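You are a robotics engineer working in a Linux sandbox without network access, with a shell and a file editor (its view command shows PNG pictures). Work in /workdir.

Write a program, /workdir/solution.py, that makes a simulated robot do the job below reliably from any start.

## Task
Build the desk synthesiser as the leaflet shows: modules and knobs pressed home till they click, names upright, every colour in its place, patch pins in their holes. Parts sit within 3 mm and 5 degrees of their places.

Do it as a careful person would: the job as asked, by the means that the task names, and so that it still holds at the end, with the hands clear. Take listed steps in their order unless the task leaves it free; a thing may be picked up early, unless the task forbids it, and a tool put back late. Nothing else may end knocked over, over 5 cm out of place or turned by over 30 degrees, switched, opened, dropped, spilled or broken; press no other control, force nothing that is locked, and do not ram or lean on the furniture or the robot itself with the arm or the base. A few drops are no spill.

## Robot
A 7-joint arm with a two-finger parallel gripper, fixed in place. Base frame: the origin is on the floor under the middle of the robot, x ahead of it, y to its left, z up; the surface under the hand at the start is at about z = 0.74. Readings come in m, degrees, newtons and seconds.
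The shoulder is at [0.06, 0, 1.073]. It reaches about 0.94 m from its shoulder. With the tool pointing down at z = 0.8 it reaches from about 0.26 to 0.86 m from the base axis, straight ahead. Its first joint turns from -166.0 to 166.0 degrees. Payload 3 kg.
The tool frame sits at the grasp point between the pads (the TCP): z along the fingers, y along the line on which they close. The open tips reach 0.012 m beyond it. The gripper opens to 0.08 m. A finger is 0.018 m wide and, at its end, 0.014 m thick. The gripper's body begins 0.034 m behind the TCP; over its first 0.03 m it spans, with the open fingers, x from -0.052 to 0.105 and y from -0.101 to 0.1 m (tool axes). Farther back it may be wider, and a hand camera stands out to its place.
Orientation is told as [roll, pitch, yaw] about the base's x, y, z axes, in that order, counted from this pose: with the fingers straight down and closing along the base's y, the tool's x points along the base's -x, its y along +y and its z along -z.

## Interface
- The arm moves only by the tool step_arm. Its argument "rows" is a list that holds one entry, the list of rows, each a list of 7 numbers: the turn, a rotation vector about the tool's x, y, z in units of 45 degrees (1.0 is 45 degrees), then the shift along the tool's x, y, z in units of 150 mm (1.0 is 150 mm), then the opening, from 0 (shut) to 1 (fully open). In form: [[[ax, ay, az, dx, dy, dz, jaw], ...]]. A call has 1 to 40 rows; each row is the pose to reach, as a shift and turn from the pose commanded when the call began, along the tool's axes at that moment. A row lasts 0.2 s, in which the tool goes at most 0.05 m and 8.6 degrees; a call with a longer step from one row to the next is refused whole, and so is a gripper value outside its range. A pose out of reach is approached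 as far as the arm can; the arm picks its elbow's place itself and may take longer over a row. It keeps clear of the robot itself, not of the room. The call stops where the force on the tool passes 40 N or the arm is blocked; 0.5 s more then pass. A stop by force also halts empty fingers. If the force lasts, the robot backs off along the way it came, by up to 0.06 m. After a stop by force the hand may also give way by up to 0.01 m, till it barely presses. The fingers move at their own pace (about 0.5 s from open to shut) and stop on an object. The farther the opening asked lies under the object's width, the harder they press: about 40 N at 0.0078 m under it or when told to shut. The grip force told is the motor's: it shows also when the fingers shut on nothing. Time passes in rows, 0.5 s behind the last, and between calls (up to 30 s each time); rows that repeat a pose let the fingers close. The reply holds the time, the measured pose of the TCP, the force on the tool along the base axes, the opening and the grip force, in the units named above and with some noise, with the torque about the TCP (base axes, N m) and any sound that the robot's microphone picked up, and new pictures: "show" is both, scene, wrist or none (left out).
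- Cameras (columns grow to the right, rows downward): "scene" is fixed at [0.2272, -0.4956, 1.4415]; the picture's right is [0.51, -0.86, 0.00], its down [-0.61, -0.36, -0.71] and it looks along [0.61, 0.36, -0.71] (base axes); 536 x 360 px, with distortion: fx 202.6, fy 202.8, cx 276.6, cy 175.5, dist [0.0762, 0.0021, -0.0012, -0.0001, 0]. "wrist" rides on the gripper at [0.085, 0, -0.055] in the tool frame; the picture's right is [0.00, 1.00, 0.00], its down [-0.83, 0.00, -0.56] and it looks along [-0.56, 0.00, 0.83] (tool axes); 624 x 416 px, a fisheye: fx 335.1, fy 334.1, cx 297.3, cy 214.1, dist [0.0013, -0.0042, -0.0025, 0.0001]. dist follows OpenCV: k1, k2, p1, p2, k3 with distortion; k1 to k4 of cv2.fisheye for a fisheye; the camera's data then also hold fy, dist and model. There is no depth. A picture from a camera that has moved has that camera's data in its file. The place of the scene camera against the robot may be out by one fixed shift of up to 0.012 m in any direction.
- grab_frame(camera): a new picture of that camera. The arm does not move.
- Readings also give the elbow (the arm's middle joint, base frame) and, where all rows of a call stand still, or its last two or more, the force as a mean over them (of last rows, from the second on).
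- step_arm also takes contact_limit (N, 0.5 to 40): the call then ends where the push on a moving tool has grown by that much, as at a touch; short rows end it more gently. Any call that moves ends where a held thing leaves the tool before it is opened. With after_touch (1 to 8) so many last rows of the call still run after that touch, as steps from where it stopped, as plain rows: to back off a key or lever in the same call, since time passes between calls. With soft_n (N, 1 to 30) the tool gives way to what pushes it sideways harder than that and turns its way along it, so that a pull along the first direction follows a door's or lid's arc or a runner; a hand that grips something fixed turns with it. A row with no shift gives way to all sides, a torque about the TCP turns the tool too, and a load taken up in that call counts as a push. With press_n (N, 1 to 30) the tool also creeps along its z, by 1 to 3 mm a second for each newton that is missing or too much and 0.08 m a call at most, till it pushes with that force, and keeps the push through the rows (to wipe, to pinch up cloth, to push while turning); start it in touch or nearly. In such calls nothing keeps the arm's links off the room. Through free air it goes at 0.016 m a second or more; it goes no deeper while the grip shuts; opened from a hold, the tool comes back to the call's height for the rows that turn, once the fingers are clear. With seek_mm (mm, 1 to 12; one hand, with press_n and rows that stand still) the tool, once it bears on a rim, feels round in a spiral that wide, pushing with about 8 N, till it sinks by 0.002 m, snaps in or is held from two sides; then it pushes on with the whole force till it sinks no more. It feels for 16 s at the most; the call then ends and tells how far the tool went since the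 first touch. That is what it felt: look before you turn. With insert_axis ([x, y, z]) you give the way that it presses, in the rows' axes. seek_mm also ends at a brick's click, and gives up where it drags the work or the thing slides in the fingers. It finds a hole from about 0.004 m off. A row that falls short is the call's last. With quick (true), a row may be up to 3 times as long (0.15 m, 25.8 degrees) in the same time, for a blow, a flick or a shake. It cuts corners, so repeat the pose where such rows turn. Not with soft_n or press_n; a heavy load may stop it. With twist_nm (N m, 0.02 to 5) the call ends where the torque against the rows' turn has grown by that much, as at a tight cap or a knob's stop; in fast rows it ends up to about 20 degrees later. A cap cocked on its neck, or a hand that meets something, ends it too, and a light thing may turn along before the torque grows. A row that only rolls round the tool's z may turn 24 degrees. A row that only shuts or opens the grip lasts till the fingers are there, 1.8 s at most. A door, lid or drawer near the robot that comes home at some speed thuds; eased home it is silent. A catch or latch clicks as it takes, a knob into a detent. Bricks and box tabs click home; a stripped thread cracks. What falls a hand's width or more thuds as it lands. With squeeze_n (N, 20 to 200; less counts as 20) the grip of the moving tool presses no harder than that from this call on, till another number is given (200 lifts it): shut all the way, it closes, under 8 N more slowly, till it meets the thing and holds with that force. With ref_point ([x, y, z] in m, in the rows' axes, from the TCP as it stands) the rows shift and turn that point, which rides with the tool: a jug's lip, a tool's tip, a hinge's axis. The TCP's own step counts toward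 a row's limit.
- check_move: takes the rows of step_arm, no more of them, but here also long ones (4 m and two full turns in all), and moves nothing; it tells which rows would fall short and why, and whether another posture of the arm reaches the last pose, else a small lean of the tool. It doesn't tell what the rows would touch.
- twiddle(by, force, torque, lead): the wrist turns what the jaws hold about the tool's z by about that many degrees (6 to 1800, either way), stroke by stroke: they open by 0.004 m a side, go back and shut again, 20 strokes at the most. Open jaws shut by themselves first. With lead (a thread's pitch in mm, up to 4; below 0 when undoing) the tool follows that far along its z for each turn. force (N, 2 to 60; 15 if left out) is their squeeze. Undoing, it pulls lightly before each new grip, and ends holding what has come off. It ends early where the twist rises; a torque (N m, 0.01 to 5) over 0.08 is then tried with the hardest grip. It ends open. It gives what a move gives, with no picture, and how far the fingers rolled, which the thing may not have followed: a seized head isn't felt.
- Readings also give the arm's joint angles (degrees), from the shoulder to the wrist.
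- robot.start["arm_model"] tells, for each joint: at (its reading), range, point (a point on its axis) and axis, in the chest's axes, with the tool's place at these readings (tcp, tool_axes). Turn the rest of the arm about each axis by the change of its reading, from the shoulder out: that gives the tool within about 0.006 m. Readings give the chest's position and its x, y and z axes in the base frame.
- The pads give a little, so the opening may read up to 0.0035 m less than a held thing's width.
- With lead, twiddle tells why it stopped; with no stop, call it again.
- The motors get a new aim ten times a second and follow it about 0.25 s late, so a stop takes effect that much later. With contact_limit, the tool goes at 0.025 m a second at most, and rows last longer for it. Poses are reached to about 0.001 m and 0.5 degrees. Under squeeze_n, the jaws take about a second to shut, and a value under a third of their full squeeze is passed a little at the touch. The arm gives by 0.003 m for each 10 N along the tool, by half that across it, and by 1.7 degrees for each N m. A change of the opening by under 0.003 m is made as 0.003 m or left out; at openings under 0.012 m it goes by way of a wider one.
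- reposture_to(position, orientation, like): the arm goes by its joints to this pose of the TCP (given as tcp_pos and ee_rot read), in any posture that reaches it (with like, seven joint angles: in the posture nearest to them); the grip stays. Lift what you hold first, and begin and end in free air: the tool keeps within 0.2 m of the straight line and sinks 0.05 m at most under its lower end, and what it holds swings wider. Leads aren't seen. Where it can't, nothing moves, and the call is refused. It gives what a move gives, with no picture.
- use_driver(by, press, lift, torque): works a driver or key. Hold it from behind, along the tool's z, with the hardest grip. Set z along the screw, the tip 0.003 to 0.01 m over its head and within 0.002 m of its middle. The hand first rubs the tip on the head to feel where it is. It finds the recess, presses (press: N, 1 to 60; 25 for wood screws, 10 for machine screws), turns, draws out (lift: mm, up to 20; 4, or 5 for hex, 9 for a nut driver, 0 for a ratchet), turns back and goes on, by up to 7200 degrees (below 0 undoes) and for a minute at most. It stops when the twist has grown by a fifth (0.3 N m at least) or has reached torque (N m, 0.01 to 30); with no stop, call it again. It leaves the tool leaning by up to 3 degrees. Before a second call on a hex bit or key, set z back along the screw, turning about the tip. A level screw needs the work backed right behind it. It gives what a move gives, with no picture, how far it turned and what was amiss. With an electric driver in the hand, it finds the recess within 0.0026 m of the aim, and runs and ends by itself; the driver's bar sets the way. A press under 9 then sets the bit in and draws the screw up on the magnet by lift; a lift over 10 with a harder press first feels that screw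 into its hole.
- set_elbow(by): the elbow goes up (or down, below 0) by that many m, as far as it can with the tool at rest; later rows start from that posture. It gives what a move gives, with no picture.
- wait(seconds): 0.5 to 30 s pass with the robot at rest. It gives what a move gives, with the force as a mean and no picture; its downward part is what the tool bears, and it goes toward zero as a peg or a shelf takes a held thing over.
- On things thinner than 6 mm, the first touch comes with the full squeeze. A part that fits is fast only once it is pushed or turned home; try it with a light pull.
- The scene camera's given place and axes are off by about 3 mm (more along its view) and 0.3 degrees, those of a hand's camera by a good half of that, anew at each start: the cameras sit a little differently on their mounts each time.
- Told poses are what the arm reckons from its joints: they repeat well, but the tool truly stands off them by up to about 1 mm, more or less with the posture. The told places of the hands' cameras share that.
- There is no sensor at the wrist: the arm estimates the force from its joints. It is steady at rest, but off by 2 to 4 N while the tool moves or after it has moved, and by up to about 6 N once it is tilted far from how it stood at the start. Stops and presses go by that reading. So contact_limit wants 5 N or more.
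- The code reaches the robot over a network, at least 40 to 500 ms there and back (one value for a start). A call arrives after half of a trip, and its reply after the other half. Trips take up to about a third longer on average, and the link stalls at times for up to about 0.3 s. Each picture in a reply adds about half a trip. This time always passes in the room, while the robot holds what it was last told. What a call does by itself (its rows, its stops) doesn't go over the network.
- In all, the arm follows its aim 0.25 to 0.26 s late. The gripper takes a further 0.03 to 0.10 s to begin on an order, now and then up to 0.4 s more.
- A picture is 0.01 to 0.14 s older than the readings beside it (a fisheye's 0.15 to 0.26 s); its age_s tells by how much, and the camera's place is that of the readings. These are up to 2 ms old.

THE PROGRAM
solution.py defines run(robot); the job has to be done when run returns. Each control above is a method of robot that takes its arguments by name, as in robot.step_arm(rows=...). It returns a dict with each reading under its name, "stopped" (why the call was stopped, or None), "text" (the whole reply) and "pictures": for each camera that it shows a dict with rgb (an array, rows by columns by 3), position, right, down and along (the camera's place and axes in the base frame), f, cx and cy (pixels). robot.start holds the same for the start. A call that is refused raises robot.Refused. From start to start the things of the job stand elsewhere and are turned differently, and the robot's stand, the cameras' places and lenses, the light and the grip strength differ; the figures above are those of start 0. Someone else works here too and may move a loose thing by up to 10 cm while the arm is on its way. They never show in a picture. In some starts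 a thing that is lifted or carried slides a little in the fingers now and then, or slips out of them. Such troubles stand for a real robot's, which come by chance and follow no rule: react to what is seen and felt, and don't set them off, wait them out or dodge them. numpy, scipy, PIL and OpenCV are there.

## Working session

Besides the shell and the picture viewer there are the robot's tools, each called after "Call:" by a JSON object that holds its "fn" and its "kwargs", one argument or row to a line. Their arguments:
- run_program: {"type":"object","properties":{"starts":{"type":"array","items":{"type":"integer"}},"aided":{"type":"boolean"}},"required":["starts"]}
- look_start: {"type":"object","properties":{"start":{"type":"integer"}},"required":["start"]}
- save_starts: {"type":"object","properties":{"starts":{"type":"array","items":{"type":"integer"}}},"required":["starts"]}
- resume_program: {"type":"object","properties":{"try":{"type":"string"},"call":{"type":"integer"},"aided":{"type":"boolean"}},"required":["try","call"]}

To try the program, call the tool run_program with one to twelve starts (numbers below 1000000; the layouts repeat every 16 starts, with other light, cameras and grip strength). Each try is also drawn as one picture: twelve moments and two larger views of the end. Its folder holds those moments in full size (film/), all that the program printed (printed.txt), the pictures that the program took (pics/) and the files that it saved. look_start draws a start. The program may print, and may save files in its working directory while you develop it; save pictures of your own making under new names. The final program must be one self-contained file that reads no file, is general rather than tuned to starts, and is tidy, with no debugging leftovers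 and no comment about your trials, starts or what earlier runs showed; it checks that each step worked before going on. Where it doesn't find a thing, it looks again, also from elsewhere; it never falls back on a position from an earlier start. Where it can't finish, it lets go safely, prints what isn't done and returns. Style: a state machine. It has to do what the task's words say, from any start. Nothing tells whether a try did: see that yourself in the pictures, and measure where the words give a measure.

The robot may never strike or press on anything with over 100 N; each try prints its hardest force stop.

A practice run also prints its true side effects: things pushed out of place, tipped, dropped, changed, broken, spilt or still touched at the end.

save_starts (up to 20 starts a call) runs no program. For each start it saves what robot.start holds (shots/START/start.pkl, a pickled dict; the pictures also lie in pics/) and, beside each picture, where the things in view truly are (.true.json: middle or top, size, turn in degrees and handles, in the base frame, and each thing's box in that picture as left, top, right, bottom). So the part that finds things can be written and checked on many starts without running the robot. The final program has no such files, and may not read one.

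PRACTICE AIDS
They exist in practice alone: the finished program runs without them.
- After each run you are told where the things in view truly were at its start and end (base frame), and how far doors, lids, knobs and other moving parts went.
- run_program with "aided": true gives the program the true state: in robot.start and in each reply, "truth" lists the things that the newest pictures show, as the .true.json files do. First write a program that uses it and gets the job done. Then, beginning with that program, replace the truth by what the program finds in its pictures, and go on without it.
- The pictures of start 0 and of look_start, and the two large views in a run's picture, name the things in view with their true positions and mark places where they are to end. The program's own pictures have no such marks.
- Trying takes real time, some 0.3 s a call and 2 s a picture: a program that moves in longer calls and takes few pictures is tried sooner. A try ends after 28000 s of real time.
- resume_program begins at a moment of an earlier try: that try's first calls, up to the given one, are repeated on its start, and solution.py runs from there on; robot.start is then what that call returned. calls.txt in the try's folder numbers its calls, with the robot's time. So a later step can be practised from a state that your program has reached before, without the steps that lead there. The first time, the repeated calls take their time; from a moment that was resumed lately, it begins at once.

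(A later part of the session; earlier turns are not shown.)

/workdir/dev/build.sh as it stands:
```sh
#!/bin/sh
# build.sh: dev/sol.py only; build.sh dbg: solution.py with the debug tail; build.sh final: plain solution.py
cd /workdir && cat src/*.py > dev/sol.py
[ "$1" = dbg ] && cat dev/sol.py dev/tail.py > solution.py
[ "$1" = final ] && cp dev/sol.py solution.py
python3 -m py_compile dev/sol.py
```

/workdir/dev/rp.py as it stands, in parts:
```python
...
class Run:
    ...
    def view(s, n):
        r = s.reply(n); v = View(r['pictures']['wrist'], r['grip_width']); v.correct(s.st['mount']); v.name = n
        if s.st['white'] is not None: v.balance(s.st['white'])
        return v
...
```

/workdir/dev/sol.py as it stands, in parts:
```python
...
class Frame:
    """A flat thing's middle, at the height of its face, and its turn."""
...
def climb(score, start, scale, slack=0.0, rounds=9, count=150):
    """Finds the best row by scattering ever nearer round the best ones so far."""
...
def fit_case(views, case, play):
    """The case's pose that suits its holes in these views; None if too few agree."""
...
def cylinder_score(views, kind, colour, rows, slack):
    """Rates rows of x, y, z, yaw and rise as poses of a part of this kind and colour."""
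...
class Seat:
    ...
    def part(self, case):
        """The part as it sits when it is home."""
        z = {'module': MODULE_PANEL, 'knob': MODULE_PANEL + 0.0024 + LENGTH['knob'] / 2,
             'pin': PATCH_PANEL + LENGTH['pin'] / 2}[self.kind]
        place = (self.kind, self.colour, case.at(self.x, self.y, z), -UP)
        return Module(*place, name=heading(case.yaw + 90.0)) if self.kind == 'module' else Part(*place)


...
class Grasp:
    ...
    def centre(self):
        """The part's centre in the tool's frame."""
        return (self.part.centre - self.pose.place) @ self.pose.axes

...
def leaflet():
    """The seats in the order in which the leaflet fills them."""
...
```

```bash
cd /workdir; sed -n 1,48p runs/035_start152/log.txt | grep -v "cpu\|^choose" | cut -c1-175; grep "stopped in row" runs/035_start152/log.txt | grep -v "as much as was asked\|sank" | cut -c1-200
```

```text
    #1 step n5  PIC t151 [0.3134, 0.7259, 0.9212] F[0.0, -0.8, -1.6] w0.0799  
    #2 step n5  PIC t153 [0.3615, 0.5988, 0.9205] F[-1.0, 0.0, -0.9] w0.0799  
  part silver module [0.3486 0.6832 0.7668] ax[ 0.6  -0.8  -0.08] q0.59 f0 slant 85 yaw -143
inspect [oscillator module try 0]
    #3 step n29  PIC t173 [0.2966, 0.6305, 0.889] F[1.1, 0.0, -1.3] w0.0799  
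    #4 set_ n0  t174 [0.2966, 0.6308, 0.8896] F[-0.3, -0.4, -0.8] w0.0799  out of reach, approached as far as the arm can: row 1
    #5 step n1  PIC t175 [0.2967, 0.6308, 0.8897] F[-0.7, -0.3, -0.8] w0.0799  
    #6 step n4  PIC t177 [0.3018, 0.7407, 0.8898] F[0.7, -0.3, -1.2] w0.0799  
  part silver module [0.3493 0.6821 0.7692] ax[ 0.59 -0.8  -0.1 ] q0.58 f0 slant 85 yaw 37
plan [oscillator module try 1]
  grasp [0.3403 0.6942 0.7771] yaw -233 tilt 16 bank 0 open 0.029 c[ 0.0123 -0.      0.0117] lean -69 v1.21 -> None
grip [oscillator module try 1]
    #7 step n21  t195 [0.3402, 0.6941, 0.7965] F[-0.5, -0.4, -1.0] w0.0293  
    #8 step n4 contact_limit=8.0 t197 [0.3406, 0.6942, 0.7775] F[-0.7, -0.7, -0.5] w0.0293  
    #9 step n3  t198 [0.3406, 0.6941, 0.7775] F[-0.9, -0.8, -0.6] w0.0218  
    #10 step n2  t200 [0.3404, 0.6938, 0.7952] F[0.4, -0.2, -2.6] w0.0218  
set_down [oscillator module try 1]
    #11 step n13  t203 [0.3347, 0.6844, 0.8284] F[-1.1, 0.7, 0.0] w0.0218  
    #12 step n6 contact_limit=8.0 t205 [0.3348, 0.6832, 0.8015] F[-0.4, 2.2, 0.1] w0.0218  
    #13 step n2  t206 [0.3348, 0.6831, 0.8016] F[-0.7, 1.9, 1.2] w0.0286  
    #14 step n3  t208 [0.3343, 0.6829, 0.8362] F[-0.9, 0.9, 0.3] w0.0286  
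inspect [oscillator module try 1]
    #15 step n11  PIC t210 [0.3301, 0.7415, 0.9078] F[-0.5, -0.5, -1.0] w0.0796  
    #16 step n4  PIC t212 [0.2983, 0.6352, 0.9066] F[0.1, -1.1, -0.6] w0.0796  
  part silver module [0.3477 0.6693 0.7749] ax[-0. -0. -1.] q0.71 f0 slant 0 yaw 44
plan [oscillator module try 2]
  grasp [0.3477 0.6693 0.7899] yaw -136 tilt 0 bank 0 open 0.019 c[0.    0.    0.015] lean -0 v2.57 -> [0.5106 0.5401 0.782 ]
grip [oscillator module try 2]
    #17 step n12  t218 [0.3477, 0.6702, 0.8103] F[-0.3, 0.3, -2.4] w0.0187  
    #18 step n5 contact_limit=8.0 t220 [0.3474, 0.6692, 0.7894] F[-0.9, 0.4, -2.1] w0.0187  
    #19 step n3  t222 [0.3474, 0.6691, 0.7894] F[-1.1, 0.7, -1.6] w0.0088  
    #20 step n2  t223 [0.3473, 0.669, 0.8071] F[-0.1, -0.1, -1.9] w0.0088  
insert [oscillator module try 2]
    #21 step n13  t226 [0.5112, 0.5401, 0.8309] F[0.0, 0.1, -3.0] w0.0088  
    #22 step n7 contact_limit=8.0 t228 [0.5106, 0.5415, 0.8208] F[0.5, 1.1, -1.5] w0.0088 stopped in row 4: the force on the tool changed by as much as was asked; the commande
    #23 step n3 press_n=10.0 seek_mm=5 t233 [0.5096, 0.5439, 0.7984] F[0.6, 0.5, -1.4] w0.0088 stopped in row 3: it sank and bears again, or is held from two sides; the comman
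    #24 step n6 press_n=28.0 t235 [0.5099, 0.5438, 0.7956] F[-9.7, -11.1, 27.9] w0.0088  heard: snap
    #25 step n1  t236 [0.5099, 0.5438, 0.7956] F[-6.5, -7.1, 18.5] w0.0088  
    #26 step n2  t238 [0.5097, 0.5438, 0.7955] F[-0.7, 0.8, -0.1] w0.0158  
    #27 step n3  t239 [0.5106, 0.5443, 0.8202] F[-0.1, -0.5, -1.3] w0.0158  
  held off[ 0.0003  0.     -0.0005]
check [oscillator module try 2]
    #28 step n26  PIC t245 [0.4949, 0.3788, 0.9414] F[-0.7, 1.1, -0.4] w0.0796  
  case [  0.4811   0.4033   0.78   257.975 ] mount [-0.     -0.0014 -0.0013 -0.0024 -0.     -0.0017]
  part blue module [0.2818 0.5235 0.7749] ax[-0. -0. -1.] q0.70 f0 slant 0 yaw 44
    #38 step n6 press_n=28.0 t276 [0.5007, 0.4987, 0.7967] F[-2.8, -3.7, 2.5] w0.0088 stopped in row 5: the force on the tool passed its limit at 40 N (the readings are from after the stop); the comma
    #82 step n6 press_n=28.0 t400 [0.471, 0.364, 0.7954] F[-0.2, 0.2, 0.2] w0.0088 stopped in row 6: the force on the tool passed its limit at 40 N (the readings are from after the stop); the commande
```

```bash
cd /workdir; sh dev/build.sh dbg; rm -rf src_033; cp -r src src_036; python -m pyflakes dev/sol.py 2>&1 | head
```

```text
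python3.13: No module named pyflakes
```

Call:
{"fn": "run_program", "kwargs": {
  "starts": [166,167,168,169,170,171,172,173,174,175,176,177]
}}

```text
start 166: the program ran to its end; ended at 905 s after 403 calls; force stops 0; side effects: none; picture: runs/036_start166/film.png
truly, at the start (base frame, m): synthesiser case middle [0.443, 0.308, 0.762], turned -46.0 degrees; patch pin middle [0.722, 0.238, 0.746], turned -109.0 degrees; patch pin middle [0.785, 0.06, 0.746], turned -3.0 degrees; patch pin middle [0.719, 0.04, 0.746], turned 166.0 degrees; patch pin middle [0.673, 0.239, 0.754], turned 70.0 degrees; patch pin middle [0.799, 0.19, 0.746], turned 10.0 degrees; patch pin middle [0.625, 0.3, 0.746], turned -161.0 degrees; oscillator module middle [0.264, 0.606, 0.769], turned -45.0 degrees; filter module middle [0.21, 0.447, 0.769], turned -45.0 degrees; envelope module middle [0.211, 0.659, 0.769], turned -45.0 degrees; echo module middle [0.118, 0.541, 0.77], turned -100.0 degrees; output module middle [0.317, 0.553, 0.769], turned -45.0 degrees; round knob middle [0.616, 0.1, 0.754], turned -168.0 degrees; round knob middle [0.598, 0.053, 0.754], turned 45.0 degrees; round knob middle [0.527, -0.016, 0.748], turned 57.0 degrees; round knob middle [0.447, 0.096, 0.748], turned -146.0 degrees
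truly, at the end (base frame, m): synthesiser case middle [0.443, 0.308, 0.762], turned -46.0 degrees; patch pin middle [0.535, 0.214, 0.783], turned -175.0 degrees; patch pin middle [0.52, 0.26, 0.783], turned -104.0 degrees; patch pin middle [0.519, 0.167, 0.783], turned 119.0 degrees; patch pin middle [0.503, 0.214, 0.783], turned 153.0 degrees; patch pin middle [0.566, 0.214, 0.783], turned -91.0 degrees; patch pin middle [0.473, 0.215, 0.783], turned 60.0 degrees; oscillator module middle [0.343, 0.409, 0.777], turned -45.0 degrees; filter module middle [0.375, 0.376, 0.777], turned -45.0 degrees; envelope module middle [0.408, 0.344, 0.777], turned -45.0 degrees; echo module middle [0.44, 0.311, 0.777], turned -45.0 degrees; output module middle [0.472, 0.278, 0.777], turned -45.0 degrees; round knob middle [0.367, 0.433, 0.793], turned -163.0 degrees; round knob middle [0.319, 0.385, 0.793], turned 44.0 degrees; round knob middle [0.4, 0.4, 0.793], turned 64.0 degrees; round knob middle [0.351, 0.352, 0.793], turned -150.0 degrees
fitted 20 calls 404 real 1686 MB 457 pops 0 missed@54

start 167: the program ran to its end; ended at 932 s after 399 calls; force stops 0; side effects: none; picture: runs/036_start167/film.png
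truly, at the start (base frame, m): synthesiser case middle [0.309, 0.431, 0.762], turned 51.0 degrees; patch pin middle [0.581, 0.285, 0.752], turned 135.0 degrees; patch pin middle [0.66, 0.068, 0.746], turned 122.0 degrees; patch pin middle [0.658, 0.142, 0.756], turned 151.0 degrees; patch pin middle [0.546, 0.396, 0.746], turned -8.0 degrees; patch pin middle [0.679, 0.205, 0.764], turned -45.0 degrees; patch pin middle [0.506, 0.367, 0.746], turned 136.0 degrees; oscillator module middle [0.202, 0.7, 0.769], turned -44.0 degrees; filter module middle [0.151, 0.54, 0.769], turned -44.0 degrees; envelope module middle [0.148, 0.752, 0.769], turned -44.0 degrees; echo module middle [0.042, 0.622, 0.769], turned -41.0 degrees; output module middle [0.256, 0.647, 0.769], turned -44.0 degrees; round knob middle [0.446, 0.098, 0.754], turned 29.0 degrees; round knob middle [0.532, 0.036, 0.754], turned 163.0 degrees; round knob middle [0.732, 0.17, 0.748], turned 37.0 degrees; round knob middle [0.451, 0.219, 0.748], turned -6.0 degrees
truly, at the end (base frame, m): synthesiser case middle [0.309, 0.43, 0.762], turned 52.0 degrees; patch pin middle [0.391, 0.533, 0.783], turned -115.0 degrees; patch pin middle [0.346, 0.512, 0.783], turned -54.0 degrees; patch pin middle [0.394, 0.503, 0.783], turned -165.0 degrees; patch pin middle [0.439, 0.523, 0.783], turned 171.0 degrees; patch pin middle [0.387, 0.563, 0.783], turned -24.0 degrees; patch pin middle [0.398, 0.471, 0.783], turned -141.0 degrees; oscillator module middle [0.221, 0.318, 0.777], turned 51.0 degrees; filter module middle [0.249, 0.354, 0.777], turned 52.0 degrees; envelope module middle [0.278, 0.39, 0.777], turned 51.0 degrees; echo module middle [0.306, 0.427, 0.777], turned 52.0 degrees; output module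 middle [0.335, 0.463, 0.777], turned 52.0 degrees; round knob middle [0.194, 0.339, 0.793], turned 34.0 degrees; round knob middle [0.247, 0.297, 0.793], turned 169.0 degrees; round knob middle [0.223, 0.375, 0.793], turned -56.0 degrees; round knob middle [0.251, 0.412, 0.793], turned -7.0 degrees
fitted 20 calls 400 real 1752 MB 457 pops 1 missed@82 gone@85

start 168: the program ran to its end; ended at 895 s after 358 calls; force stops 0; side effects: none; picture: runs/036_start168/film.png
truly, at the start (base frame, m): synthesiser case middle [0.481, 0.405, 0.762], turned -102.0 degrees; patch pin middle [0.751, 0.343, 0.746], turned 115.0 degrees; patch pin middle [0.732, 0.147, 0.752], turned -94.0 degrees; patch pin middle [0.759, 0.157, 0.752], turned -121.0 degrees; patch pin middle [0.699, 0.351, 0.746], turned -28.0 degrees; patch pin middle [0.737, 0.386, 0.746], turned -63.0 degrees; oscillator module middle [0.335, 0.683, 0.769], turned -46.0 degrees; filter module middle [0.28, 0.525, 0.769], turned -46.0 degrees; envelope module middle [0.283, 0.737, 0.769], turned -46.0 degrees; echo module middle [0.175, 0.632, 0.769], turned -46.0 degrees; output module middle [0.387, 0.629, 0.769], turned -46.0 degrees; round knob middle [0.663, 0.174, 0.754], turned 69.0 degrees; round knob middle [0.689, 0.119, 0.754], turned 99.0 degrees; round knob middle [0.651, 0.0, 0.748], turned 97.0 degrees; round knob middle [0.633, 0.159, 0.754], turned 45.0 degrees; round knob middle [0.633, 0.088, 0.754], turned 45.0 degrees
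truly, at the end (base frame, m): synthesiser case middle [0.48, 0.404, 0.762], turned -102.0 degrees; patch pin middle [0.453, 0.275, 0.783], turned -158.0 degrees; patch pin middle [0.483, 0.313, 0.783], turned -146.0 degrees; patch pin middle [0.436, 0.3, 0.783], turned -143.0 degrees; patch pin middle [0.405, 0.262, 0.783], turned 43.0 degrees; patch pin middle [0.47, 0.248, 0.783], turned -27.0 degrees; patch pin middle [0.418, 0.326, 0.783], turned 63.0 degrees; oscillator module middle [0.509, 0.543, 0.777], turned -102.0 degrees; filter module middle [0.5, 0.498, 0.777], turned -102.0 degrees; envelope module middle [0.49, 0.453, 0.777], turned -102.0 degrees; echo module middle [0.481, 0.408, 0.777], turned -102.0 degrees; output module middle [0.471, 0.363, 0.777], turned -102.0 degrees; round knob middle [0.542, 0.535, 0.793], turned 73.0 degrees; round knob middle [0.466, 0.505, 0.793], turned 103.0 degrees; round knob middle [0.457, 0.46, 0.793], turned 130.0 degrees; round knob middle [0.476, 0.55, 0.793], turned 47.0 degrees
fitted 20 calls 359 real 1643 MB 454 pops 2 after_slip@90

start 169: the program ran to its end; ended at 952 s after 400 calls; force stops 3, the hardest at 40 N; side effects: none; picture: runs/036_start169/film.png
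truly, at the start (base frame, m): synthesiser case middle [0.685, -0.069, 0.762], turned 8.0 degrees; patch pin middle [0.836, -0.379, 0.746], turned -9.0 degrees; patch pin middle [0.725, -0.385, 0.764], turned -90.0 degrees; patch pin middle [0.665, -0.454, 0.746], turned -87.0 degrees; patch pin middle [0.86, -0.269, 0.746], turned -92.0 degrees; patch pin middle [0.655, -0.318, 0.752], turned -172.0 degrees; patch pin middle [0.8, -0.332, 0.752], turned -6.0 degrees; oscillator module middle [0.74, 0.295, 0.769], turned -90.0 degrees; filter module middle [0.653, 0.094, 0.763], turned 124.0 degrees; envelope module middle [0.74, 0.37, 0.769], turned -90.0 degrees; echo module middle [0.585, 0.346, 0.769], turned -88.0 degrees; output module middle [0.74, 0.22, 0.769], turned -90.0 degrees; round knob middle [0.61, -0.204, 0.748], turned 7.0 degrees; round knob middle [0.627, -0.355, 0.754], turned -171.0 degrees; round knob middle [0.56, -0.385, 0.754], turned 0.0 degrees; round knob middle [0.535, -0.203, 0.748], turned -7.0 degrees
truly, at the end (base frame, m): synthesiser case middle [0.685, -0.069, 0.762], turned 8.0 degrees; patch pin middle [0.77, -0.036, 0.783], turned -106.0 degrees; patch pin middle [0.816, -0.052, 0.783], turned -97.0 degrees; patch pin middle [0.844, -0.093, 0.783], turned 113.0 degrees; patch pin middle [0.797, -0.077, 0.783], turned -172.0 degrees; patch pin middle [0.835, -0.028, 0.783], turned -9.0 degrees; patch pin middle [0.779, -0.101, 0.783], turned -5.0 degrees; oscillator module middle [0.544, -0.088, 0.777], turned 8.0 degrees; filter module middle [0.59, -0.082, 0.777], turned 7.0 degrees; envelope module middle [0.636, -0.076, 0.777], turned 8.0 degrees; echo module middle [0.681, -0.07, 0.777], turned 8.0 degrees; output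 module middle [0.727, -0.064, 0.777], turned 8.0 degrees; round knob middle [0.686, -0.104, 0.793], turned 14.0 degrees; round knob middle [0.549, -0.122, 0.793], turned 160.0 degrees; round knob middle [0.64, -0.11, 0.793], turned -38.0 degrees; round knob middle [0.631, -0.042, 0.793], turned 14.0 degrees
fitted 20 calls 401 real 1777 MB 454 pops 0 missed@113 gone@115 after_slip@162 unwind@341

start 170: the program ran to its end; ended at 931 s after 371 calls; force stops 0; side effects: none; picture: runs/036_start170/film.png
truly, at the start (base frame, m): synthesiser case middle [0.441, 0.335, 0.762], turned -50.0 degrees; patch pin middle [0.789, 0.248, 0.746], turned 93.0 degrees; patch pin middle [0.705, 0.066, 0.752], turned 64.0 degrees; patch pin middle [0.73, 0.018, 0.746], turned -101.0 degrees; patch pin middle [0.732, 0.263, 0.746], turned -178.0 degrees; patch pin middle [0.75, 0.134, 0.764], turned -45.0 degrees; patch pin middle [0.661, 0.315, 0.746], turned 0.0 degrees; oscillator module middle [0.252, 0.599, 0.769], turned -48.0 degrees; filter module middle [0.192, 0.443, 0.769], turned -48.0 degrees; envelope module middle [0.202, 0.655, 0.769], turned -48.0 degrees; echo module middle [0.127, 0.503, 0.769], turned 157.0 degrees; output module middle [0.303, 0.544, 0.769], turned -48.0 degrees; round knob middle [0.49, 0.125, 0.748], turned 128.0 degrees; round knob middle [0.598, 0.053, 0.754], turned 45.0 degrees; round knob middle [0.598, -0.018, 0.754], turned 45.0 degrees; round knob middle [0.447, 0.082, 0.748], turned 88.0 degrees
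truly, at the end (base frame, m): synthesiser case middle [0.441, 0.334, 0.762], turned -50.0 degrees; patch pin middle [0.515, 0.281, 0.783], turned -109.0 degrees; patch pin middle [0.527, 0.234, 0.783], turned -153.0 degrees; patch pin middle [0.496, 0.236, 0.783], turned 174.0 degrees; patch pin middle [0.507, 0.188, 0.783], turned -159.0 degrees; patch pin middle [0.464, 0.239, 0.783], turned -79.0 degrees; patch pin middle [0.558, 0.231, 0.783], turned -90.0 degrees; oscillator module middle [0.349, 0.442, 0.777], turned -49.0 degrees; filter module middle [0.379, 0.408, 0.777], turned -49.0 degrees; envelope module middle [0.408, 0.373, 0.777], turned -49.0 degrees; echo module middle [0.438, 0.338, 0.777], turned -50.0 degrees; output module middle [0.468, 0.303, 0.777], turned -49.0 degrees; round knob middle [0.412, 0.316, 0.793], turned 129.0 degrees; round knob middle [0.434, 0.395, 0.793], turned 40.0 degrees; round knob middle [0.383, 0.35, 0.793], turned 39.0 degrees; round knob middle [0.353, 0.385, 0.793], turned 84.0 degrees
fitted 20 calls 372 real 1707 MB 456 pops 0 unwind@25 gone@179 search_again@193

start 171: the program ran to its end; ended at 971 s after 408 calls; force stops 1, the hardest at 40 N; side effects: none; picture: runs/036_start171/film.png
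truly, at the start (base frame, m): synthesiser case middle [0.576, 0.377, 0.762], turned 52.0 degrees; patch pin middle [0.761, 0.342, 0.746], turned -163.0 degrees; patch pin middle [0.857, 0.116, 0.752], turned -136.0 degrees; patch pin middle [0.836, 0.144, 0.752], turned 49.0 degrees; patch pin middle [0.772, 0.222, 0.746], turned 142.0 degrees; patch pin middle [0.809, 0.076, 0.752], turned -60.0 degrees; patch pin middle [0.779, 0.288, 0.746], turned -112.0 degrees; oscillator module middle [0.448, 0.641, 0.769], turned -35.0 degrees; filter module middle [0.422, 0.475, 0.769], turned -35.0 degrees; envelope module middle [0.386, 0.684, 0.769], turned -35.0 degrees; echo module middle [0.332, 0.543, 0.769], turned -122.0 degrees; output module middle [0.509, 0.598, 0.769], turned -35.0 degrees; round knob middle [0.698, 0.199, 0.748], turned 35.0 degrees; round knob middle [0.774, 0.088, 0.754], turned 45.0 degrees; round knob middle [0.772, -0.011, 0.754], turned -35.0 degrees; round knob middle [0.812, 0.175, 0.754], turned 145.0 degrees
truly, at the end (base frame, m): synthesiser case middle [0.576, 0.376, 0.762], turned 52.0 degrees; patch pin middle [0.658, 0.48, 0.783], turned -90.0 degrees; patch pin middle [0.613, 0.459, 0.783], turned -158.0 degrees; patch pin middle [0.661, 0.449, 0.783], turned 83.0 degrees; patch pin middle [0.706, 0.47, 0.783], turned 97.0 degrees; patch pin middle [0.665, 0.418, 0.783], turned -129.0 degrees; patch pin middle [0.654, 0.511, 0.783], turned 101.0 degrees; oscillator module middle [0.488, 0.265, 0.777], turned 51.0 degrees; filter module middle [0.516, 0.301, 0.777], turned 52.0 degrees; envelope module middle [0.545, 0.337, 0.777], turned 51.0 degrees; echo module middle [0.574, 0.373, 0.777], turned 51.0 degrees;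 output module middle [0.602, 0.409, 0.777], turned 52.0 degrees; round knob middle [0.576, 0.43, 0.793], turned 39.0 degrees; round knob middle [0.514, 0.244, 0.793], turned 52.0 degrees; round knob middle [0.547, 0.394, 0.793], turned 17.0 degrees; round knob middle [0.518, 0.358, 0.793], turned 110.0 degrees
fitted 20 calls 409 real 1844 MB 454 pops 1 missed@90 gone@92 after_slip@99 nudge@275 search_again@290

start 172: the program ran to its end; ended at 1003 s after 378 calls; force stops 1, the hardest at 40 N; side effects: none; picture: runs/036_start172/film.png
truly, at the start (base frame, m): synthesiser case middle [0.519, 0.405, 0.762], turned -46.0 degrees; patch pin middle [0.706, 0.432, 0.746], turned -73.0 degrees; patch pin middle [0.823, 0.123, 0.756], turned -75.0 degrees; patch pin middle [0.75, 0.205, 0.764], turned -45.0 degrees; patch pin middle [0.803, 0.324, 0.746], turned 25.0 degrees; patch pin middle [0.82, 0.278, 0.746], turned 17.0 degrees; oscillator module middle [0.32, 0.671, 0.769], turned -46.0 degrees; filter module middle [0.265, 0.513, 0.769], turned -46.0 degrees; envelope module middle [0.268, 0.725, 0.769], turned -46.0 degrees; echo module middle [0.203, 0.598, 0.769], turned -139.0 degrees; output module middle [0.373, 0.618, 0.769], turned -46.0 degrees; round knob middle [0.562, 0.197, 0.748], turned 57.0 degrees; round knob middle [0.666, 0.137, 0.754], turned 129.0 degrees; round knob middle [0.669, 0.022, 0.754], turned -44.0 degrees; round knob middle [0.627, 0.215, 0.748], turned 27.0 degrees; round knob middle [0.633, 0.088, 0.754], turned 45.0 degrees
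truly, at the end (base frame, m): synthesiser case middle [0.519, 0.405, 0.762], turned -46.0 degrees; patch pin middle [0.61, 0.31, 0.783], turned 178.0 degrees; patch pin middle [0.596, 0.356, 0.783], turned -175.0 degrees; patch pin middle [0.579, 0.309, 0.783], turned -46.0 degrees; patch pin middle [0.593, 0.264, 0.783], turned 59.0 degrees; patch pin middle [0.548, 0.311, 0.783], turned 105.0 degrees; patch pin middle [0.641, 0.309, 0.783], turned 180.0 degrees; oscillator module middle [0.421, 0.507, 0.777], turned -46.0 degrees; filter module middle [0.452, 0.474, 0.777], turned -46.0 degrees; envelope module middle [0.484, 0.441, 0.777], turned -46.0 degrees; echo module middle [0.516, 0.408, 0.777], turned -46.0 degrees; output module middle [0.548, 0.374, 0.777], turned -46.0 degrees; round knob middle [0.572, 0.398, 0.793], turned 61.0 degrees; round knob middle [0.509, 0.464, 0.793], turned 124.0 degrees; round knob middle [0.46, 0.417, 0.793], turned -90.0 degrees; round knob middle [0.396, 0.484, 0.793], turned 72.0 degrees
fitted 20 calls 379 real 1852 MB 454 pops 0 missed@46 search_again@175

start 173: the program ran to its end; ended at 950 s after 404 calls; force stops 0; side effects: none; picture: runs/036_start173/film.png
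truly, at the start (base frame, m): synthesiser case middle [0.565, 0.35, 0.762], turned -44.0 degrees; patch pin middle [0.872, 0.261, 0.746], turned 53.0 degrees; patch pin middle [0.845, 0.099, 0.75], turned 50.0 degrees; patch pin middle [0.785, 0.17, 0.764], turned -45.0 degrees; patch pin middle [0.744, 0.352, 0.746], turned -85.0 degrees; patch pin middle [0.69, 0.013, 0.752], turned 100.0 degrees; oscillator module middle [0.35, 0.626, 0.769], turned -45.0 degrees; filter module middle [0.297, 0.467, 0.769], turned -45.0 degrees; envelope module middle [0.297, 0.679, 0.769], turned -45.0 degrees; echo module middle [0.233, 0.537, 0.769], turned -63.0 degrees; output module middle [0.403, 0.573, 0.769], turned -45.0 degrees; round knob middle [0.673, 0.159, 0.754], turned 114.0 degrees; round knob middle [0.704, 0.088, 0.754], turned 45.0 degrees; round knob middle [0.906, 0.132, 0.748], turned -137.0 degrees; round knob middle [0.576, 0.196, 0.748], turned 114.0 degrees; round knob middle [0.73, 0.137, 0.754], turned 100.0 degrees
truly, at the end (base frame, m): synthesiser case middle [0.565, 0.349, 0.762], turned -44.0 degrees; patch pin middle [0.643, 0.305, 0.783], turned -152.0 degrees; patch pin middle [0.66, 0.258, 0.783], turned -178.0 degrees; patch pin middle [0.629, 0.257, 0.783], turned -43.0 degrees; patch pin middle [0.645, 0.211, 0.783], turned -148.0 degrees; patch pin middle [0.598, 0.256, 0.783], turned 154.0 degrees; patch pin middle [0.69, 0.258, 0.783], turned -119.0 degrees; oscillator module middle [0.462, 0.447, 0.777], turned -44.0 degrees; filter module middle [0.495, 0.416, 0.777], turned -44.0 degrees; envelope module middle [0.529, 0.384, 0.777], turned -44.0 degrees; echo module middle [0.562, 0.352, 0.777], turned -44.0 degrees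; output module middle [0.595, 0.32, 0.777], turned -44.0 degrees; round knob middle [0.486, 0.472, 0.793], turned 115.0 degrees; round knob middle [0.439, 0.423, 0.793], turned 45.0 degrees; round knob middle [0.519, 0.44, 0.793], turned 19.0 degrees; round knob middle [0.552, 0.408, 0.793], turned 118.0 degrees
fitted 20 calls 405 real 1802 MB 455 pops 0 noentry@130

start 174: the program ran to its end; ended at 1077 s after 417 calls; force stops 1, the hardest at 40 N; side effects: none; picture: runs/036_start174/film.png
truly, at the start (base frame, m): synthesiser case middle [0.531, 0.344, 0.762], turned -132.0 degrees; patch pin middle [0.8, 0.3, 0.746], turned 130.0 degrees; patch pin middle [0.885, 0.03, 0.746], turned -59.0 degrees; patch pin middle [0.721, 0.267, 0.746], turned 178.0 degrees; patch pin middle [0.805, -0.028, 0.746], turned 150.0 degrees; patch pin middle [0.832, 0.277, 0.746], turned -99.0 degrees; oscillator module middle [0.409, 0.609, 0.769], turned -35.0 degrees; filter module middle [0.383, 0.443, 0.769], turned -35.0 degrees; envelope module middle [0.348, 0.652, 0.769], turned -35.0 degrees; echo module middle [0.31, 0.495, 0.769], turned -50.0 degrees; output module middle [0.47, 0.565, 0.769], turned -35.0 degrees; round knob middle [0.674, 0.121, 0.748], turned -153.0 degrees; round knob middle [0.739, 0.053, 0.754], turned 45.0 degrees; round knob middle [0.724, -0.036, 0.754], turned 144.0 degrees; round knob middle [0.601, 0.085, 0.748], turned 11.0 degrees; round knob middle [0.742, 0.007, 0.754], turned -140.0 degrees
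truly, at the end (base frame, m): synthesiser case middle [0.531, 0.344, 0.762], turned -132.0 degrees; patch pin middle [0.487, 0.264, 0.783], turned -161.0 degrees; patch pin middle [0.442, 0.246, 0.783], turned -163.0 degrees; patch pin middle [0.44, 0.278, 0.783], turned 150.0 degrees; patch pin middle [0.395, 0.26, 0.783], turned -161.0 degrees; patch pin middle [0.439, 0.308, 0.783], turned -164.0 degrees; patch pin middle [0.443, 0.216, 0.783], turned -76.0 degrees; oscillator module middle [0.626, 0.448, 0.777], turned -132.0 degrees; filter module middle [0.595, 0.414, 0.777], turned -132.0 degrees; envelope module middle [0.564, 0.381, 0.777], turned -132.0 degrees; echo module middle [0.533, 0.347, 0.777], turned -132.0 degrees; output module middle [0.502, 0.313, 0.777], turned -133.0 degrees; round knob middle [0.527, 0.29, 0.793], turned -149.0 degrees; round knob middle [0.57, 0.437, 0.793], turned 48.0 degrees; round knob middle [0.539, 0.403, 0.793], turned 178.0 degrees; round knob middle [0.601, 0.471, 0.793], turned 19.0 degrees
fitted 20 calls 418 real 1910 MB 454 pops 1 press_home@108 unseen@117 unwind@378

start 175: the program ran to its end; ended at 870 s after 375 calls; force stops 0; side effects: none; picture: runs/036_start175/film.png
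truly, at the start (base frame, m): synthesiser case middle [0.64, -0.135, 0.762], turned -90.0 degrees; patch pin middle [0.626, -0.513, 0.754], turned -165.0 degrees; patch pin middle [0.648, -0.437, 0.752], turned 162.0 degrees; patch pin middle [0.751, -0.31, 0.746], turned -127.0 degrees; patch pin middle [0.774, -0.498, 0.756], turned 97.0 degrees; patch pin middle [0.831, -0.32, 0.746], turned 36.0 degrees; oscillator module middle [0.69, 0.195, 0.769], turned -90.0 degrees; filter module middle [0.54, 0.12, 0.769], turned -90.0 degrees; envelope module middle [0.69, 0.27, 0.769], turned -90.0 degrees; echo module middle [0.54, 0.27, 0.769], turned -90.0 degrees; output module middle [0.69, 0.12, 0.769], turned -90.0 degrees; round knob middle [0.574, -0.373, 0.754], turned -132.0 degrees; round knob middle [0.56, -0.435, 0.754], turned 0.0 degrees; round knob middle [0.503, -0.456, 0.754], turned -80.0 degrees; round knob middle [0.459, -0.301, 0.748], turned 29.0 degrees; round knob middle [0.491, -0.421, 0.754], turned 73.0 degrees
truly, at the end (base frame, m): synthesiser case middle [0.64, -0.135, 0.762], turned -90.0 degrees; patch pin middle [0.662, -0.223, 0.783], turned -134.0 degrees; patch pin middle [0.64, -0.267, 0.783], turned 166.0 degrees; patch pin middle [0.618, -0.245, 0.783], turned 88.0 degrees; patch pin middle [0.597, -0.288, 0.783], turned 162.0 degrees; patch pin middle [0.596, -0.223, 0.783], turned 163.0 degrees; patch pin middle [0.662, -0.289, 0.783], turned -162.0 degrees; oscillator module middle [0.64, 0.007, 0.777], turned -90.0 degrees; filter module middle [0.64, -0.039, 0.777], turned -90.0 degrees; envelope module middle [0.64, -0.085, 0.777], turned -90.0 degrees; echo module middle [0.64, -0.131, 0.777], turned -90.0 degrees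; output module middle [0.64, -0.177, 0.777], turned -90.0 degrees; round knob middle [0.674, 0.007, 0.793], turned -132.0 degrees; round knob middle [0.606, -0.039, 0.793], turned 0.0 degrees; round knob middle [0.674, -0.131, 0.793], turned -73.0 degrees; round knob middle [0.674, -0.085, 0.793], turned 22.0 degrees
fitted 20 calls 376 real 1664 MB 459 pops 0

start 176: the program ran to its end; ended at 964 s after 389 calls; force stops 0; side effects: none; picture: runs/036_start176/film.png
truly, at the start (base frame, m): synthesiser case middle [0.468, 0.357, 0.762], turned -142.0 degrees; patch pin middle [0.766, 0.284, 0.746], turned 30.0 degrees; patch pin middle [0.868, 0.085, 0.746], turned -34.0 degrees; patch pin middle [0.798, 0.046, 0.749], turned 24.0 degrees; oscillator module middle [0.324, 0.59, 0.769], turned -48.0 degrees; filter module middle [0.264, 0.434, 0.769], turned -48.0 degrees; envelope module middle [0.274, 0.646, 0.769], turned -48.0 degrees; echo module middle [0.163, 0.544, 0.769], turned -48.0 degrees; output module middle [0.375, 0.535, 0.769], turned -48.0 degrees; round knob middle [0.624, 0.225, 0.748], turned 118.0 degrees; round knob middle [0.668, 0.053, 0.754], turned 45.0 degrees; round knob middle [0.616, 0.001, 0.754], turned -123.0 degrees; round knob middle [0.507, 0.128, 0.748], turned 110.0 degrees; round knob middle [0.669, -0.079, 0.748], turned -90.0 degrees; round knob middle [0.812, 0.026, 0.748], turned -101.0 degrees; round knob middle [0.57, 0.147, 0.748], turned -35.0 degrees
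truly, at the end (base frame, m): synthesiser case middle [0.468, 0.357, 0.762], turned -142.0 degrees; patch pin middle [0.412, 0.286, 0.783], turned 170.0 degrees; patch pin middle [0.364, 0.276, 0.783], turned -157.0 degrees; patch pin middle [0.368, 0.307, 0.783], turned 65.0 degrees; patch pin middle [0.319, 0.298, 0.783], turned 52.0 degrees; patch pin middle [0.36, 0.245, 0.783], turned 52.0 degrees; patch pin middle [0.372, 0.338, 0.783], turned 23.0 degrees; oscillator module middle [0.581, 0.444, 0.777], turned -142.0 degrees; filter module middle [0.544, 0.416, 0.777], turned -142.0 degrees; envelope module middle [0.508, 0.388, 0.777], turned -142.0 degrees; echo module middle [0.471, 0.359, 0.777], turned -142.0 degrees; output module middle [0.435, 0.331, 0.777], turned -142.0 degrees; round knob middle [0.601, 0.417, 0.793], turned 104.0 degrees; round knob middle [0.523, 0.443, 0.793], turned 39.0 degrees; round knob middle [0.492, 0.333, 0.793], turned -122.0 degrees; round knob middle [0.529, 0.361, 0.793], turned 103.0 degrees
truly, parts that move: kitchen scale tare button slides from 0 (shut) to 2 (open) mm: -0 at the start, -0 to -0 on the way, -0 at the end
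fitted 20 calls 390 real 1748 MB 454 pops 0 missed@315

start 177: the program ran to its end; ended at 998 s after 418 calls; force stops 0; side effects: none; picture: runs/036_start177/film.png
truly, at the start (base frame, m): synthesiser case middle [0.517, 0.484, 0.762], turned -46.0 degrees; patch pin middle [0.723, 0.426, 0.746], turned 12.0 degrees; patch pin middle [0.739, 0.213, 0.752], turned 153.0 degrees; patch pin middle [0.767, 0.192, 0.752], turned 75.0 degrees; patch pin middle [0.775, 0.451, 0.746], turned -92.0 degrees; patch pin middle [0.649, 0.106, 0.754], turned 173.0 degrees; patch pin middle [0.691, 0.336, 0.752], turned 147.0 degrees; oscillator module middle [0.315, 0.732, 0.769], turned -45.0 degrees; filter module middle [0.262, 0.573, 0.769], turned -45.0 degrees; envelope module middle [0.262, 0.785, 0.769], turned -45.0 degrees; echo module middle [0.196, 0.631, 0.769], turned -13.0 degrees; output module middle [0.368, 0.679, 0.769], turned -45.0 degrees; round knob middle [0.528, 0.235, 0.748], turned -7.0 degrees; round knob middle [0.662, 0.17, 0.754], turned 102.0 degrees; round knob middle [0.882, 0.276, 0.748], turned 149.0 degrees; round knob middle [0.544, 0.301, 0.748], turned -81.0 degrees
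truly, at the end (base frame, m): synthesiser case middle [0.517, 0.484, 0.762], turned -46.0 degrees; patch pin middle [0.593, 0.436, 0.783], turned -106.0 degrees; patch pin middle [0.609, 0.388, 0.783], turned 146.0 degrees; patch pin middle [0.578, 0.389, 0.783], turned 104.0 degrees; patch pin middle [0.592, 0.342, 0.783], turned -93.0 degrees; patch pin middle [0.64, 0.388, 0.783], turned -123.0 degrees; patch pin middle [0.547, 0.39, 0.783], turned 135.0 degrees; oscillator module middle [0.418, 0.586, 0.777], turned -46.0 degrees; filter module middle [0.45, 0.553, 0.777], turned -46.0 degrees; envelope module middle [0.482, 0.52, 0.777], turned -46.0 degrees; echo module middle [0.514, 0.487, 0.777], turned -46.0 degrees; output module middle [0.546, 0.454, 0.777], turned -46.0 degrees; round knob middle [0.57, 0.477, 0.793], turned -14.0 degrees; round knob middle [0.393, 0.562, 0.793], turned 106.0 degrees; round knob middle [0.538, 0.51, 0.793], turned 168.0 degrees; round knob middle [0.506, 0.543, 0.793], turned -77.0 degrees
fitted 20 calls 419 real 1813 MB 454 pops 0 noentry@175
```

```bash
cd /workdir; for s in 166 167 168 169 170 171 172 173 174 175 176 177; do echo "$s snaps $(grep -o 'heard: [^|]*' runs/036_start$s/log.txt | grep -o 'snap\|click' | wc -l) pops $(grep -o 'heard: [^|]*' runs/036_start$s/log.txt | grep -o 'pop' | wc -l) other: $(grep -o 'heard: [^|]*' runs/036_start$s/log.txt | sed 's/heard: //' | tr ',' '\n' | tr -d ' ' | grep -v '^snap$\|^pop$\|^click$' | sort | uniq -c | tr '\n' ' ')"; done; grep -h -B1 -A1 "pop" runs/036_start168/log.txt runs/036_start174/log.txt | cut -c1-170; grep -n "clicks\|pops" src/20_arm.py
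```

```text
166 snaps 14 pops 0 other: 
167 snaps 15 pops 1 other: 
168 snaps 16 pops 2 other: 
169 snaps 14 pops 0 other: 
170 snaps 14 pops 0 other: 
171 snaps 15 pops 1 other: 
172 snaps 14 pops 0 other: 
173 snaps 14 pops 0 other: 
174 snaps 15 pops 1 other: 
175 snaps 14 pops 0 other: 
176 snaps 14 pops 0 other: 
177 snaps 14 pops 0 other: 
    #135 step n15  t378 [0.5416, 0.5352, 0.8188] F[-0.4, -0.7, 0.7] w0.0146  
    #136 step n4 contact_limit=8.0 t380 [0.5425, 0.5349, 0.8101] F[-0.2, 0.5, 2.4] w0.0146 stopped in row 4: the force on the tool changed by as much as was asked; the co
    #137 step n3 press_n=10.0 seek_mm=5 t382 [0.5424, 0.5355, 0.8014] F[0.1, -0.6, 3.6] w0.0146 stopped in row 3: it sank and bears again, or is held from two sides; the 
--
    #222 step n4 contact_limit=8.0 t567 [0.514, 0.3981, 0.8115] F[-0.4, -0.3, 0.2] w0.0149 stopped in row 3: the force on the tool changed by as much as was asked; the co
    #223 step n3 press_n=10.0 seek_mm=5 t573 [0.5154, 0.3964, 0.8018] F[-0.6, 0.6, 2.3] w0.0149 stopped in row 3: it sank and bears again, or is held from two sides; the 
    #224 step n6 press_n=28.0 t575 [0.5155, 0.397, 0.8006] F[-8.7, -6.3, 28.4] w0.0149  heard: snap, snap
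--
    #188 step n4 contact_limit=8.0 t517 [0.5705, 0.4365, 0.8101] F[-0.1, -0.3, -1.9] w0.0153 stopped in row 4: the force on the tool changed by as much as was asked; the 
    #189 step n3 press_n=10.0 seek_mm=5 t525 [0.5695, 0.4364, 0.8019] F[-0.1, 0.5, 1.5] w0.0153 stopped in row 3: it sank and bears again, or is held from two sides; the 
    #190 step n6 press_n=28.0 t527 [0.5706, 0.4372, 0.796] F[-7.6, -7.3, 28.0] w0.0154  heard: snap, snap
126:        self.clicks = self.pops = 0
155:        self.pops += sounds.count('pop')
156:        self.clicks += sounds.count('snap') + sounds.count('click') - sounds.count('pop')
```

```bash
cd /workdir; diff -r src src_036 && echo same; sh dev/build.sh final; wc -l solution.py; awk 'length>120' solution.py | wc -l; python - <<'E'
import ast,re,collections
s=open('/workdir/solution.py').read(); t=ast.parse(s)
words=collections.Counter(re.findall(r'[A-Za-z_]\w*',s))
names=[n.name for n in ast.walk(t) if isinstance(n,(ast.FunctionDef,ast.ClassDef))]+[x.id for n in t.body if isinstance(n,ast.Assign) for x in ast.walk(n.targets[0]) if isinstance(x,ast.Name)]
print('unused',[n for n in names if words[n]<2])
for f in ast.walk(t):
    if isinstance(f,ast.FunctionDef):
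        st={x.id for x in ast.walk(f) if isinstance(x,ast.Name) and isinstance(x.ctx,ast.Store)}|{a.arg for a in f.args.args}
        ld={x.id for x in ast.walk(f) if isinstance(x,ast.Name) and isinstance(x.ctx,ast.Load)}
        u=st-ld-{'_','self'}
        if u: print(f.name,u)
E
grep -n "print(\|open(\|pickle\|truth\|import " solution.py; grep -n "^ *#" solution.py | cut -c1-120; sed -n '/^def module_score/,/^def name_lead/p' solution.py
```

```text
same
2451 solution.py
0
unused []
6:import itertools
7:import math
8:from dataclasses import dataclass, replace
9:from functools import cached_property
11:import cv2
12:import numpy as np
13:from scipy import ndimage
14:from scipy.optimize import least_squares
15:from scipy.spatial.transform import Rotation
2440:            print(f'Not done: the {seat.name}.')
2447:            print('The hand could not be drawn back.')
19:# The leaflet: modules from left to right with their upper and lower knobs, then the pins.
28:# Heights above the floor.
36:# Sizes of the parts, and the places in the case's frame.
63:# The hand camera's place and line of sight in the tool's frame.
151:# ----------------------------------------------------------------------------------- the arm
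393:# ---------------------------------------------------------------------------------- pictures
607:# ---------------------------------------------------------------------- the case and the tray
717:# --------------------------------------------------------------------------------- the parts
835:# ---------------------------------------------------------------------------- seeing modules
1034:# --------------------------------------------------------------------- seeing knobs and pins
1145:# ---------------------------------------------------------------------------------- the room
1453:# ---------------------------------------------------------------------------------- planning
1765:# ------------------------------------------------------------------- travelling and looking
2043:# ----------------------------------------------------------------------------------- the job
2108:    # Getting to know the room.
2196:    # One part after the other.
2398:    # Mishaps, and the end.
def module_score(views, colour, rows, slack):
    """Rates these poses of a module by its edges, its panel's colour and its grey body."""
    points, first, second, boxes = MODULE_EDGES
    axes, edges = module_axes(rows), placed(rows, points)
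    scores = []
    for view in views:
        cameras = (view.position - rows[:, None, :3]) @ axes
        rays = unit(cameras - points)
        faces = sum((rays * normal).sum(-1) > 0 for normal in (first, second)) * in_sight(points, cameras)
        normals = unit(np.cross(rays, np.cross(first, second)))
        normals *= np.sign((normals * (first + second)).sum(-1, keepdims=True))
        outward, turned = (0.002 + slack) * normals, axes.transpose(0, 2, 1)
        rim = (faces == 1) & (boxes < 2) & in_sight(points + outward - 0.1 * rays, cameras)
        spilt = (rim * sample(view.tint(colour), view.project(edges + outward @ turned))).sum(1) / (rim.sum(1) + 1)
        sharp = edge_score([view], edges, normals @ turned, slack, np.array([0.0, 1.0, 0.3])[faces])
        solid = tint_score([view], placed(rows, CORE_POINTS), colour, 'grey')
        unseen = ramp(view.sees(edges).mean(1), 0.65, 0.3)
        scores.append(0.55 * sharp + 0.2 * solid - (0.3 if colour == 'silver' else 0.15) * spilt - 0.15 * unseen)
    panel = surface_score(views, rows, PANEL_POINTS, UP, colour)
    body = surface_score(views, rows, BODY_POINTS, BODY_NORMALS, colour)
    if colour == 'silver':
        mirroring = ramp(axes[:, 2, 2], 0.7, 0.4) * surface_score(views, rows, PANEL_POINTS, UP, 'dull')
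        painted = np.max([panel, 0.8 * body, mirroring], 0)
    else:
        painted = panel - 0.72 * (colour != 'black') * body
    return np.mean(scores, 0) + 0.25 * painted - 0.03 * ramp(-axes[:, 2, 2], 0.0, 0.4)


def fit_module(views, colour, seeds, play):
    """The module of this colour that best explains the views within play of one of these poses."""
    def score(rows, slack):
        slant = np.hypot(rows[:, 4], 0.5 * wrap(rows[:, 5]))
        return module_score(views, colour, rows, slack) - 0.015 * ramp(slant, 0.0, 3.0)

    row, quality = climb(score, seeds, play * MODULE_PLAY, slack=play / 2, rounds=12)
    lead, axes = name_lead(views, row), module_axes(row)
    module = Module('module', colour, row[:3], -axes[:, 2], quality, abs(lead) > 0.3,
                    name=math.copysign(1, lead) * axes[:, 1])
    return module.levelled() if abs(row[4]) < 1.5 and module.slant < 4.0 else module


def fallen_seeds(views, colour, frame, reach, case):
    """Rough poses, at any angle, of a module of this colour within reach of the frame; the best first."""
    step, random = 0.004, np.random.default_rng(0)
    corner = np.array([frame.x - reach - 0.08, frame.y - reach - 0.08, DESK - 0.02])
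    shape = np.int32(np.array([2 * reach + 0.16, 2 * reach + 0.16, 0.17]) / step)
    cells = corner + step * lattice(*map(np.arange, shape))
    panel, solid, count = 0.0, 0.0, 0
    for view in views:
        tint, seen = view.tint(colour), view.sees(cells)
        both = cv2.GaussianBlur(np.dstack([tint, np.maximum(tint, view.tint('grey'))]), (0, 0), 3)
        both = sample(both, view.project(cells)).T * seen
        panel, solid, count = panel + both[0], solid + both[1], count + seen
    panel, solid = (total / np.maximum(count, max(2, len(views) - 2)) for total in (panel, solid))
    odds = solid ** 6 * np.sqrt(ndimage.gaussian_filter(panel.reshape(shape), 3)).ravel() + 1e-12
    odds *= (frame.covers(cells, reach) & (cells[:, 2] < DESK + 0.105)
             & (cells[:, 2] > np.where(case.covers(cells, CASE_HALF + 0.005), PATCH_PANEL, DESK + 0.015)))
    crowding = ndimage.gaussian_filter(odds.reshape(shape).sum(-1), 8)
    odds *= np.exp(-(frame.local(cells) ** 2).sum(1) / 0.15 ** 2)
    odds /= np.repeat(crowding + 0.1 * crowding.max(), shape[2])
    shell = np.concatenate([lattice((-0.033, 0.033), (-0.04, 0.04), (-0.022, 0.002)),
                            lattice((-0.012, 0.012), (-0.075, 0.075), (-0.02, 0.0))])

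    def share(volume, points):
        indices = np.moveaxis(np.int32((points - corner) / step + 0.5), -1, 0)
        return volume[np.ravel_multi_index(indices, shape, mode='clip')].mean(1)

    def promise(rows):
        core, around = placed(rows, CORE_POINTS), placed(rows, shell)
        return (share(panel, placed(rows, PANEL_POINTS)) - 0.5 * share(panel, around)
                + share(solid, core) - 0.7 * share(solid, around) - (core[..., 2].min(1) < DESK - 0.002))

    seeds = cells[random.choice(len(cells), 240000, p=odds / odds.sum())]
    seeds = np.hstack([seeds, random.normal(0, (400, 15, 85), seeds.shape)])
    seeds[:, :3] += 0.007 * module_axes(seeds)[:, :, 2]
    seeds = seeds[np.argsort(-np.concatenate([promise(rows) for rows in np.split(seeds, 48)]))[:40000]]
    families = np.column_stack([seeds[:, :2] // 0.05, np.abs(wrap(seeds[:, 5])) // 55]) @ (1000, 10, 1)
    firsts = np.concatenate([np.flatnonzero(families == family)[:70] for family in np.unique(families)])
    return seeds[np.sort(firsts)[:3000]]


def unlike(rows, scores, count):
    """So many of these poses of a module, the best first, leaving out those like a better one."""
    axes, scores, kept = module_axes(rows), scores.copy(), []
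    while len(kept) < count and np.isfinite(scores).any():
        best = scores.argmax()
        kept.append(best)
        scores[(np.linalg.norm(rows[:, :3] - rows[best, :3], axis=1) < 0.012)
               & (axes[..., 2] @ axes[best, :, 2] > 0.96) & (np.abs(axes[..., 1] @ axes[best, :, 1]) > 0.96)] = -np.inf
    return rows[kept]


def sift(score, seeds):
    """Improves many unlike poses of a module side by side, till the five best are left."""
    random = np.random.default_rng(0)
    scores = score(seeds, 0.003)
    for count, play in ((80, 0.005), (80, 0.004), (40, 0.005), (40, 0.003), (20, 0.004), (20, 0.002), (10, 0.002)):
        seeds = unlike(seeds, scores, count)
        trials = seeds[:, None] + play * MODULE_PLAY * random.standard_normal((len(seeds), 2000 // count, 6))
        trials[:, 0] = seeds
        seeds = trials.reshape(-1, 6)
        scores = score(seeds, play / 2)
    return unlike(seeds, scores, 5)


def name_lead(views, row):
```

```bash
cd /workdir; grep -B12 -A6 "#224 " runs/036_start168/log.txt | cut -c1-150 | grep -v "^choose"; cd dev; cat > a.py <<'E'
from rp import *
out=[]
for name in ('036_start168','036_start174'):
    R=Run(name); vs=[R.view(n) for n in R.pics[-2:]]; case=fit_case(vs,Frame(*R.st['case']),.003)
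    res=[]
    for seat in leaflet()[5:14]:
        h=seat.part(case)
        row,q=climb(lambda rows,slack: cylinder_score(vs,h.kind,h.colour,rows,slack),(*h.centre,0,90),(.001,.001,.003,0,0),slack=.001)
        res.append('%s %+.1f/%.1f q%.2f'%(h.colour[:3],1000*(row[2]-h.centre[2]),1000*np.linalg.norm(row[:2]-h.centre[:2]),q))
    print(name,' | '.join(res)); out.append(vs[0].rgb)
cv2.imwrite('/workdir/v/a.png',np.hstack(out)[...,::-1])
E
OMP_NUM_THREADS=1 python a.py
```

```text
  part cream knob [0.7601 0.1291 0.7545] ax[-0. -0. -1.] q0.58 f0
plan [upper knob of the echo module try 1]
  grasp [0.7601 0.1259 0.762 ] yaw 90 tilt 0 bank 0 open 0.026 c[-0.0032  0.      0.0075] lean -0 v2.53 -> [0.5131 0.4    0.7929]
grip [upper knob of the echo module try 1]
    #217 step n9  t558 [0.7607, 0.1263, 0.7822] F[-0.4, 0.4, 2.6] w0.0264  
    #218 step n5 contact_limit=8.0 t559 [0.7605, 0.1262, 0.7626] F[-0.3, 0.4, 1.8] w0.0264  
    #219 step n3  t561 [0.7603, 0.1262, 0.7625] F[-0.4, 0.2, 1.8] w0.0149  
    #220 step n2  t562 [0.76, 0.126, 0.7807] F[0.9, -0.5, 0.1] w0.0149  
insert [upper knob of the echo module try 1]
    #221 step n15  t566 [0.5145, 0.3967, 0.8183] F[-0.5, 0.1, 0.5] w0.0149  
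    #222 step n4 contact_limit=8.0 t567 [0.514, 0.3981, 0.8115] F[-0.4, -0.3, 0.2] w0.0149 stopped in row 3: the force on the tool changed by as much 
    #223 step n3 press_n=10.0 seek_mm=5 t573 [0.5154, 0.3964, 0.8018] F[-0.6, 0.6, 2.3] w0.0149 stopped in row 3: it sank and bears again, or is held 
    #224 step n6 press_n=28.0 t575 [0.5155, 0.397, 0.8006] F[-8.7, -6.3, 28.4] w0.0149  heard: snap, snap
    #225 step n1  t576 [0.5155, 0.3971, 0.8006] F[-5.0, -2.7, 17.7] w0.0149  
    #226 step n2  t577 [0.5155, 0.397, 0.8006] F[0.1, -0.8, 1.0] w0.0229  
    #227 step n3  t579 [0.5149, 0.3967, 0.828] F[0.6, -0.3, 0.0] w0.0229  
  held off[0.0003 0.     0.0005]
check [upper knob of the echo module try 1]
    #228 step n20  PIC t583 [0.4946, 0.3787, 0.9403] F[0.7, 0.2, -0.4] w0.08  
036_start168 red -0.3/1.2 q0.80 | bla +0.1/0.7 q0.62 | cre -1.5/1.1 q0.71 | bla +2.1/0.6 q0.63 | bla -3.0/0.6 q0.61 | cre +0.4/0.5 q0.78 | cre -0.0/0.9 q0.68 | red +0.9/0.3 q0.83 | red +0.9/1.1 q0.74
036_start174 red +2.6/1.1 q0.80 | bla -2.7/3.1 q0.61 | cre -1.2/1.7 q0.73 | bla -2.0/2.0 q0.59 | bla -3.0/1.3 q0.61 | cre -0.3/0.2 q0.77 | cre +0.5/0.1 q0.69 | red -1.2/0.1 q0.83 | red -1.3/0.8 q0.74
```

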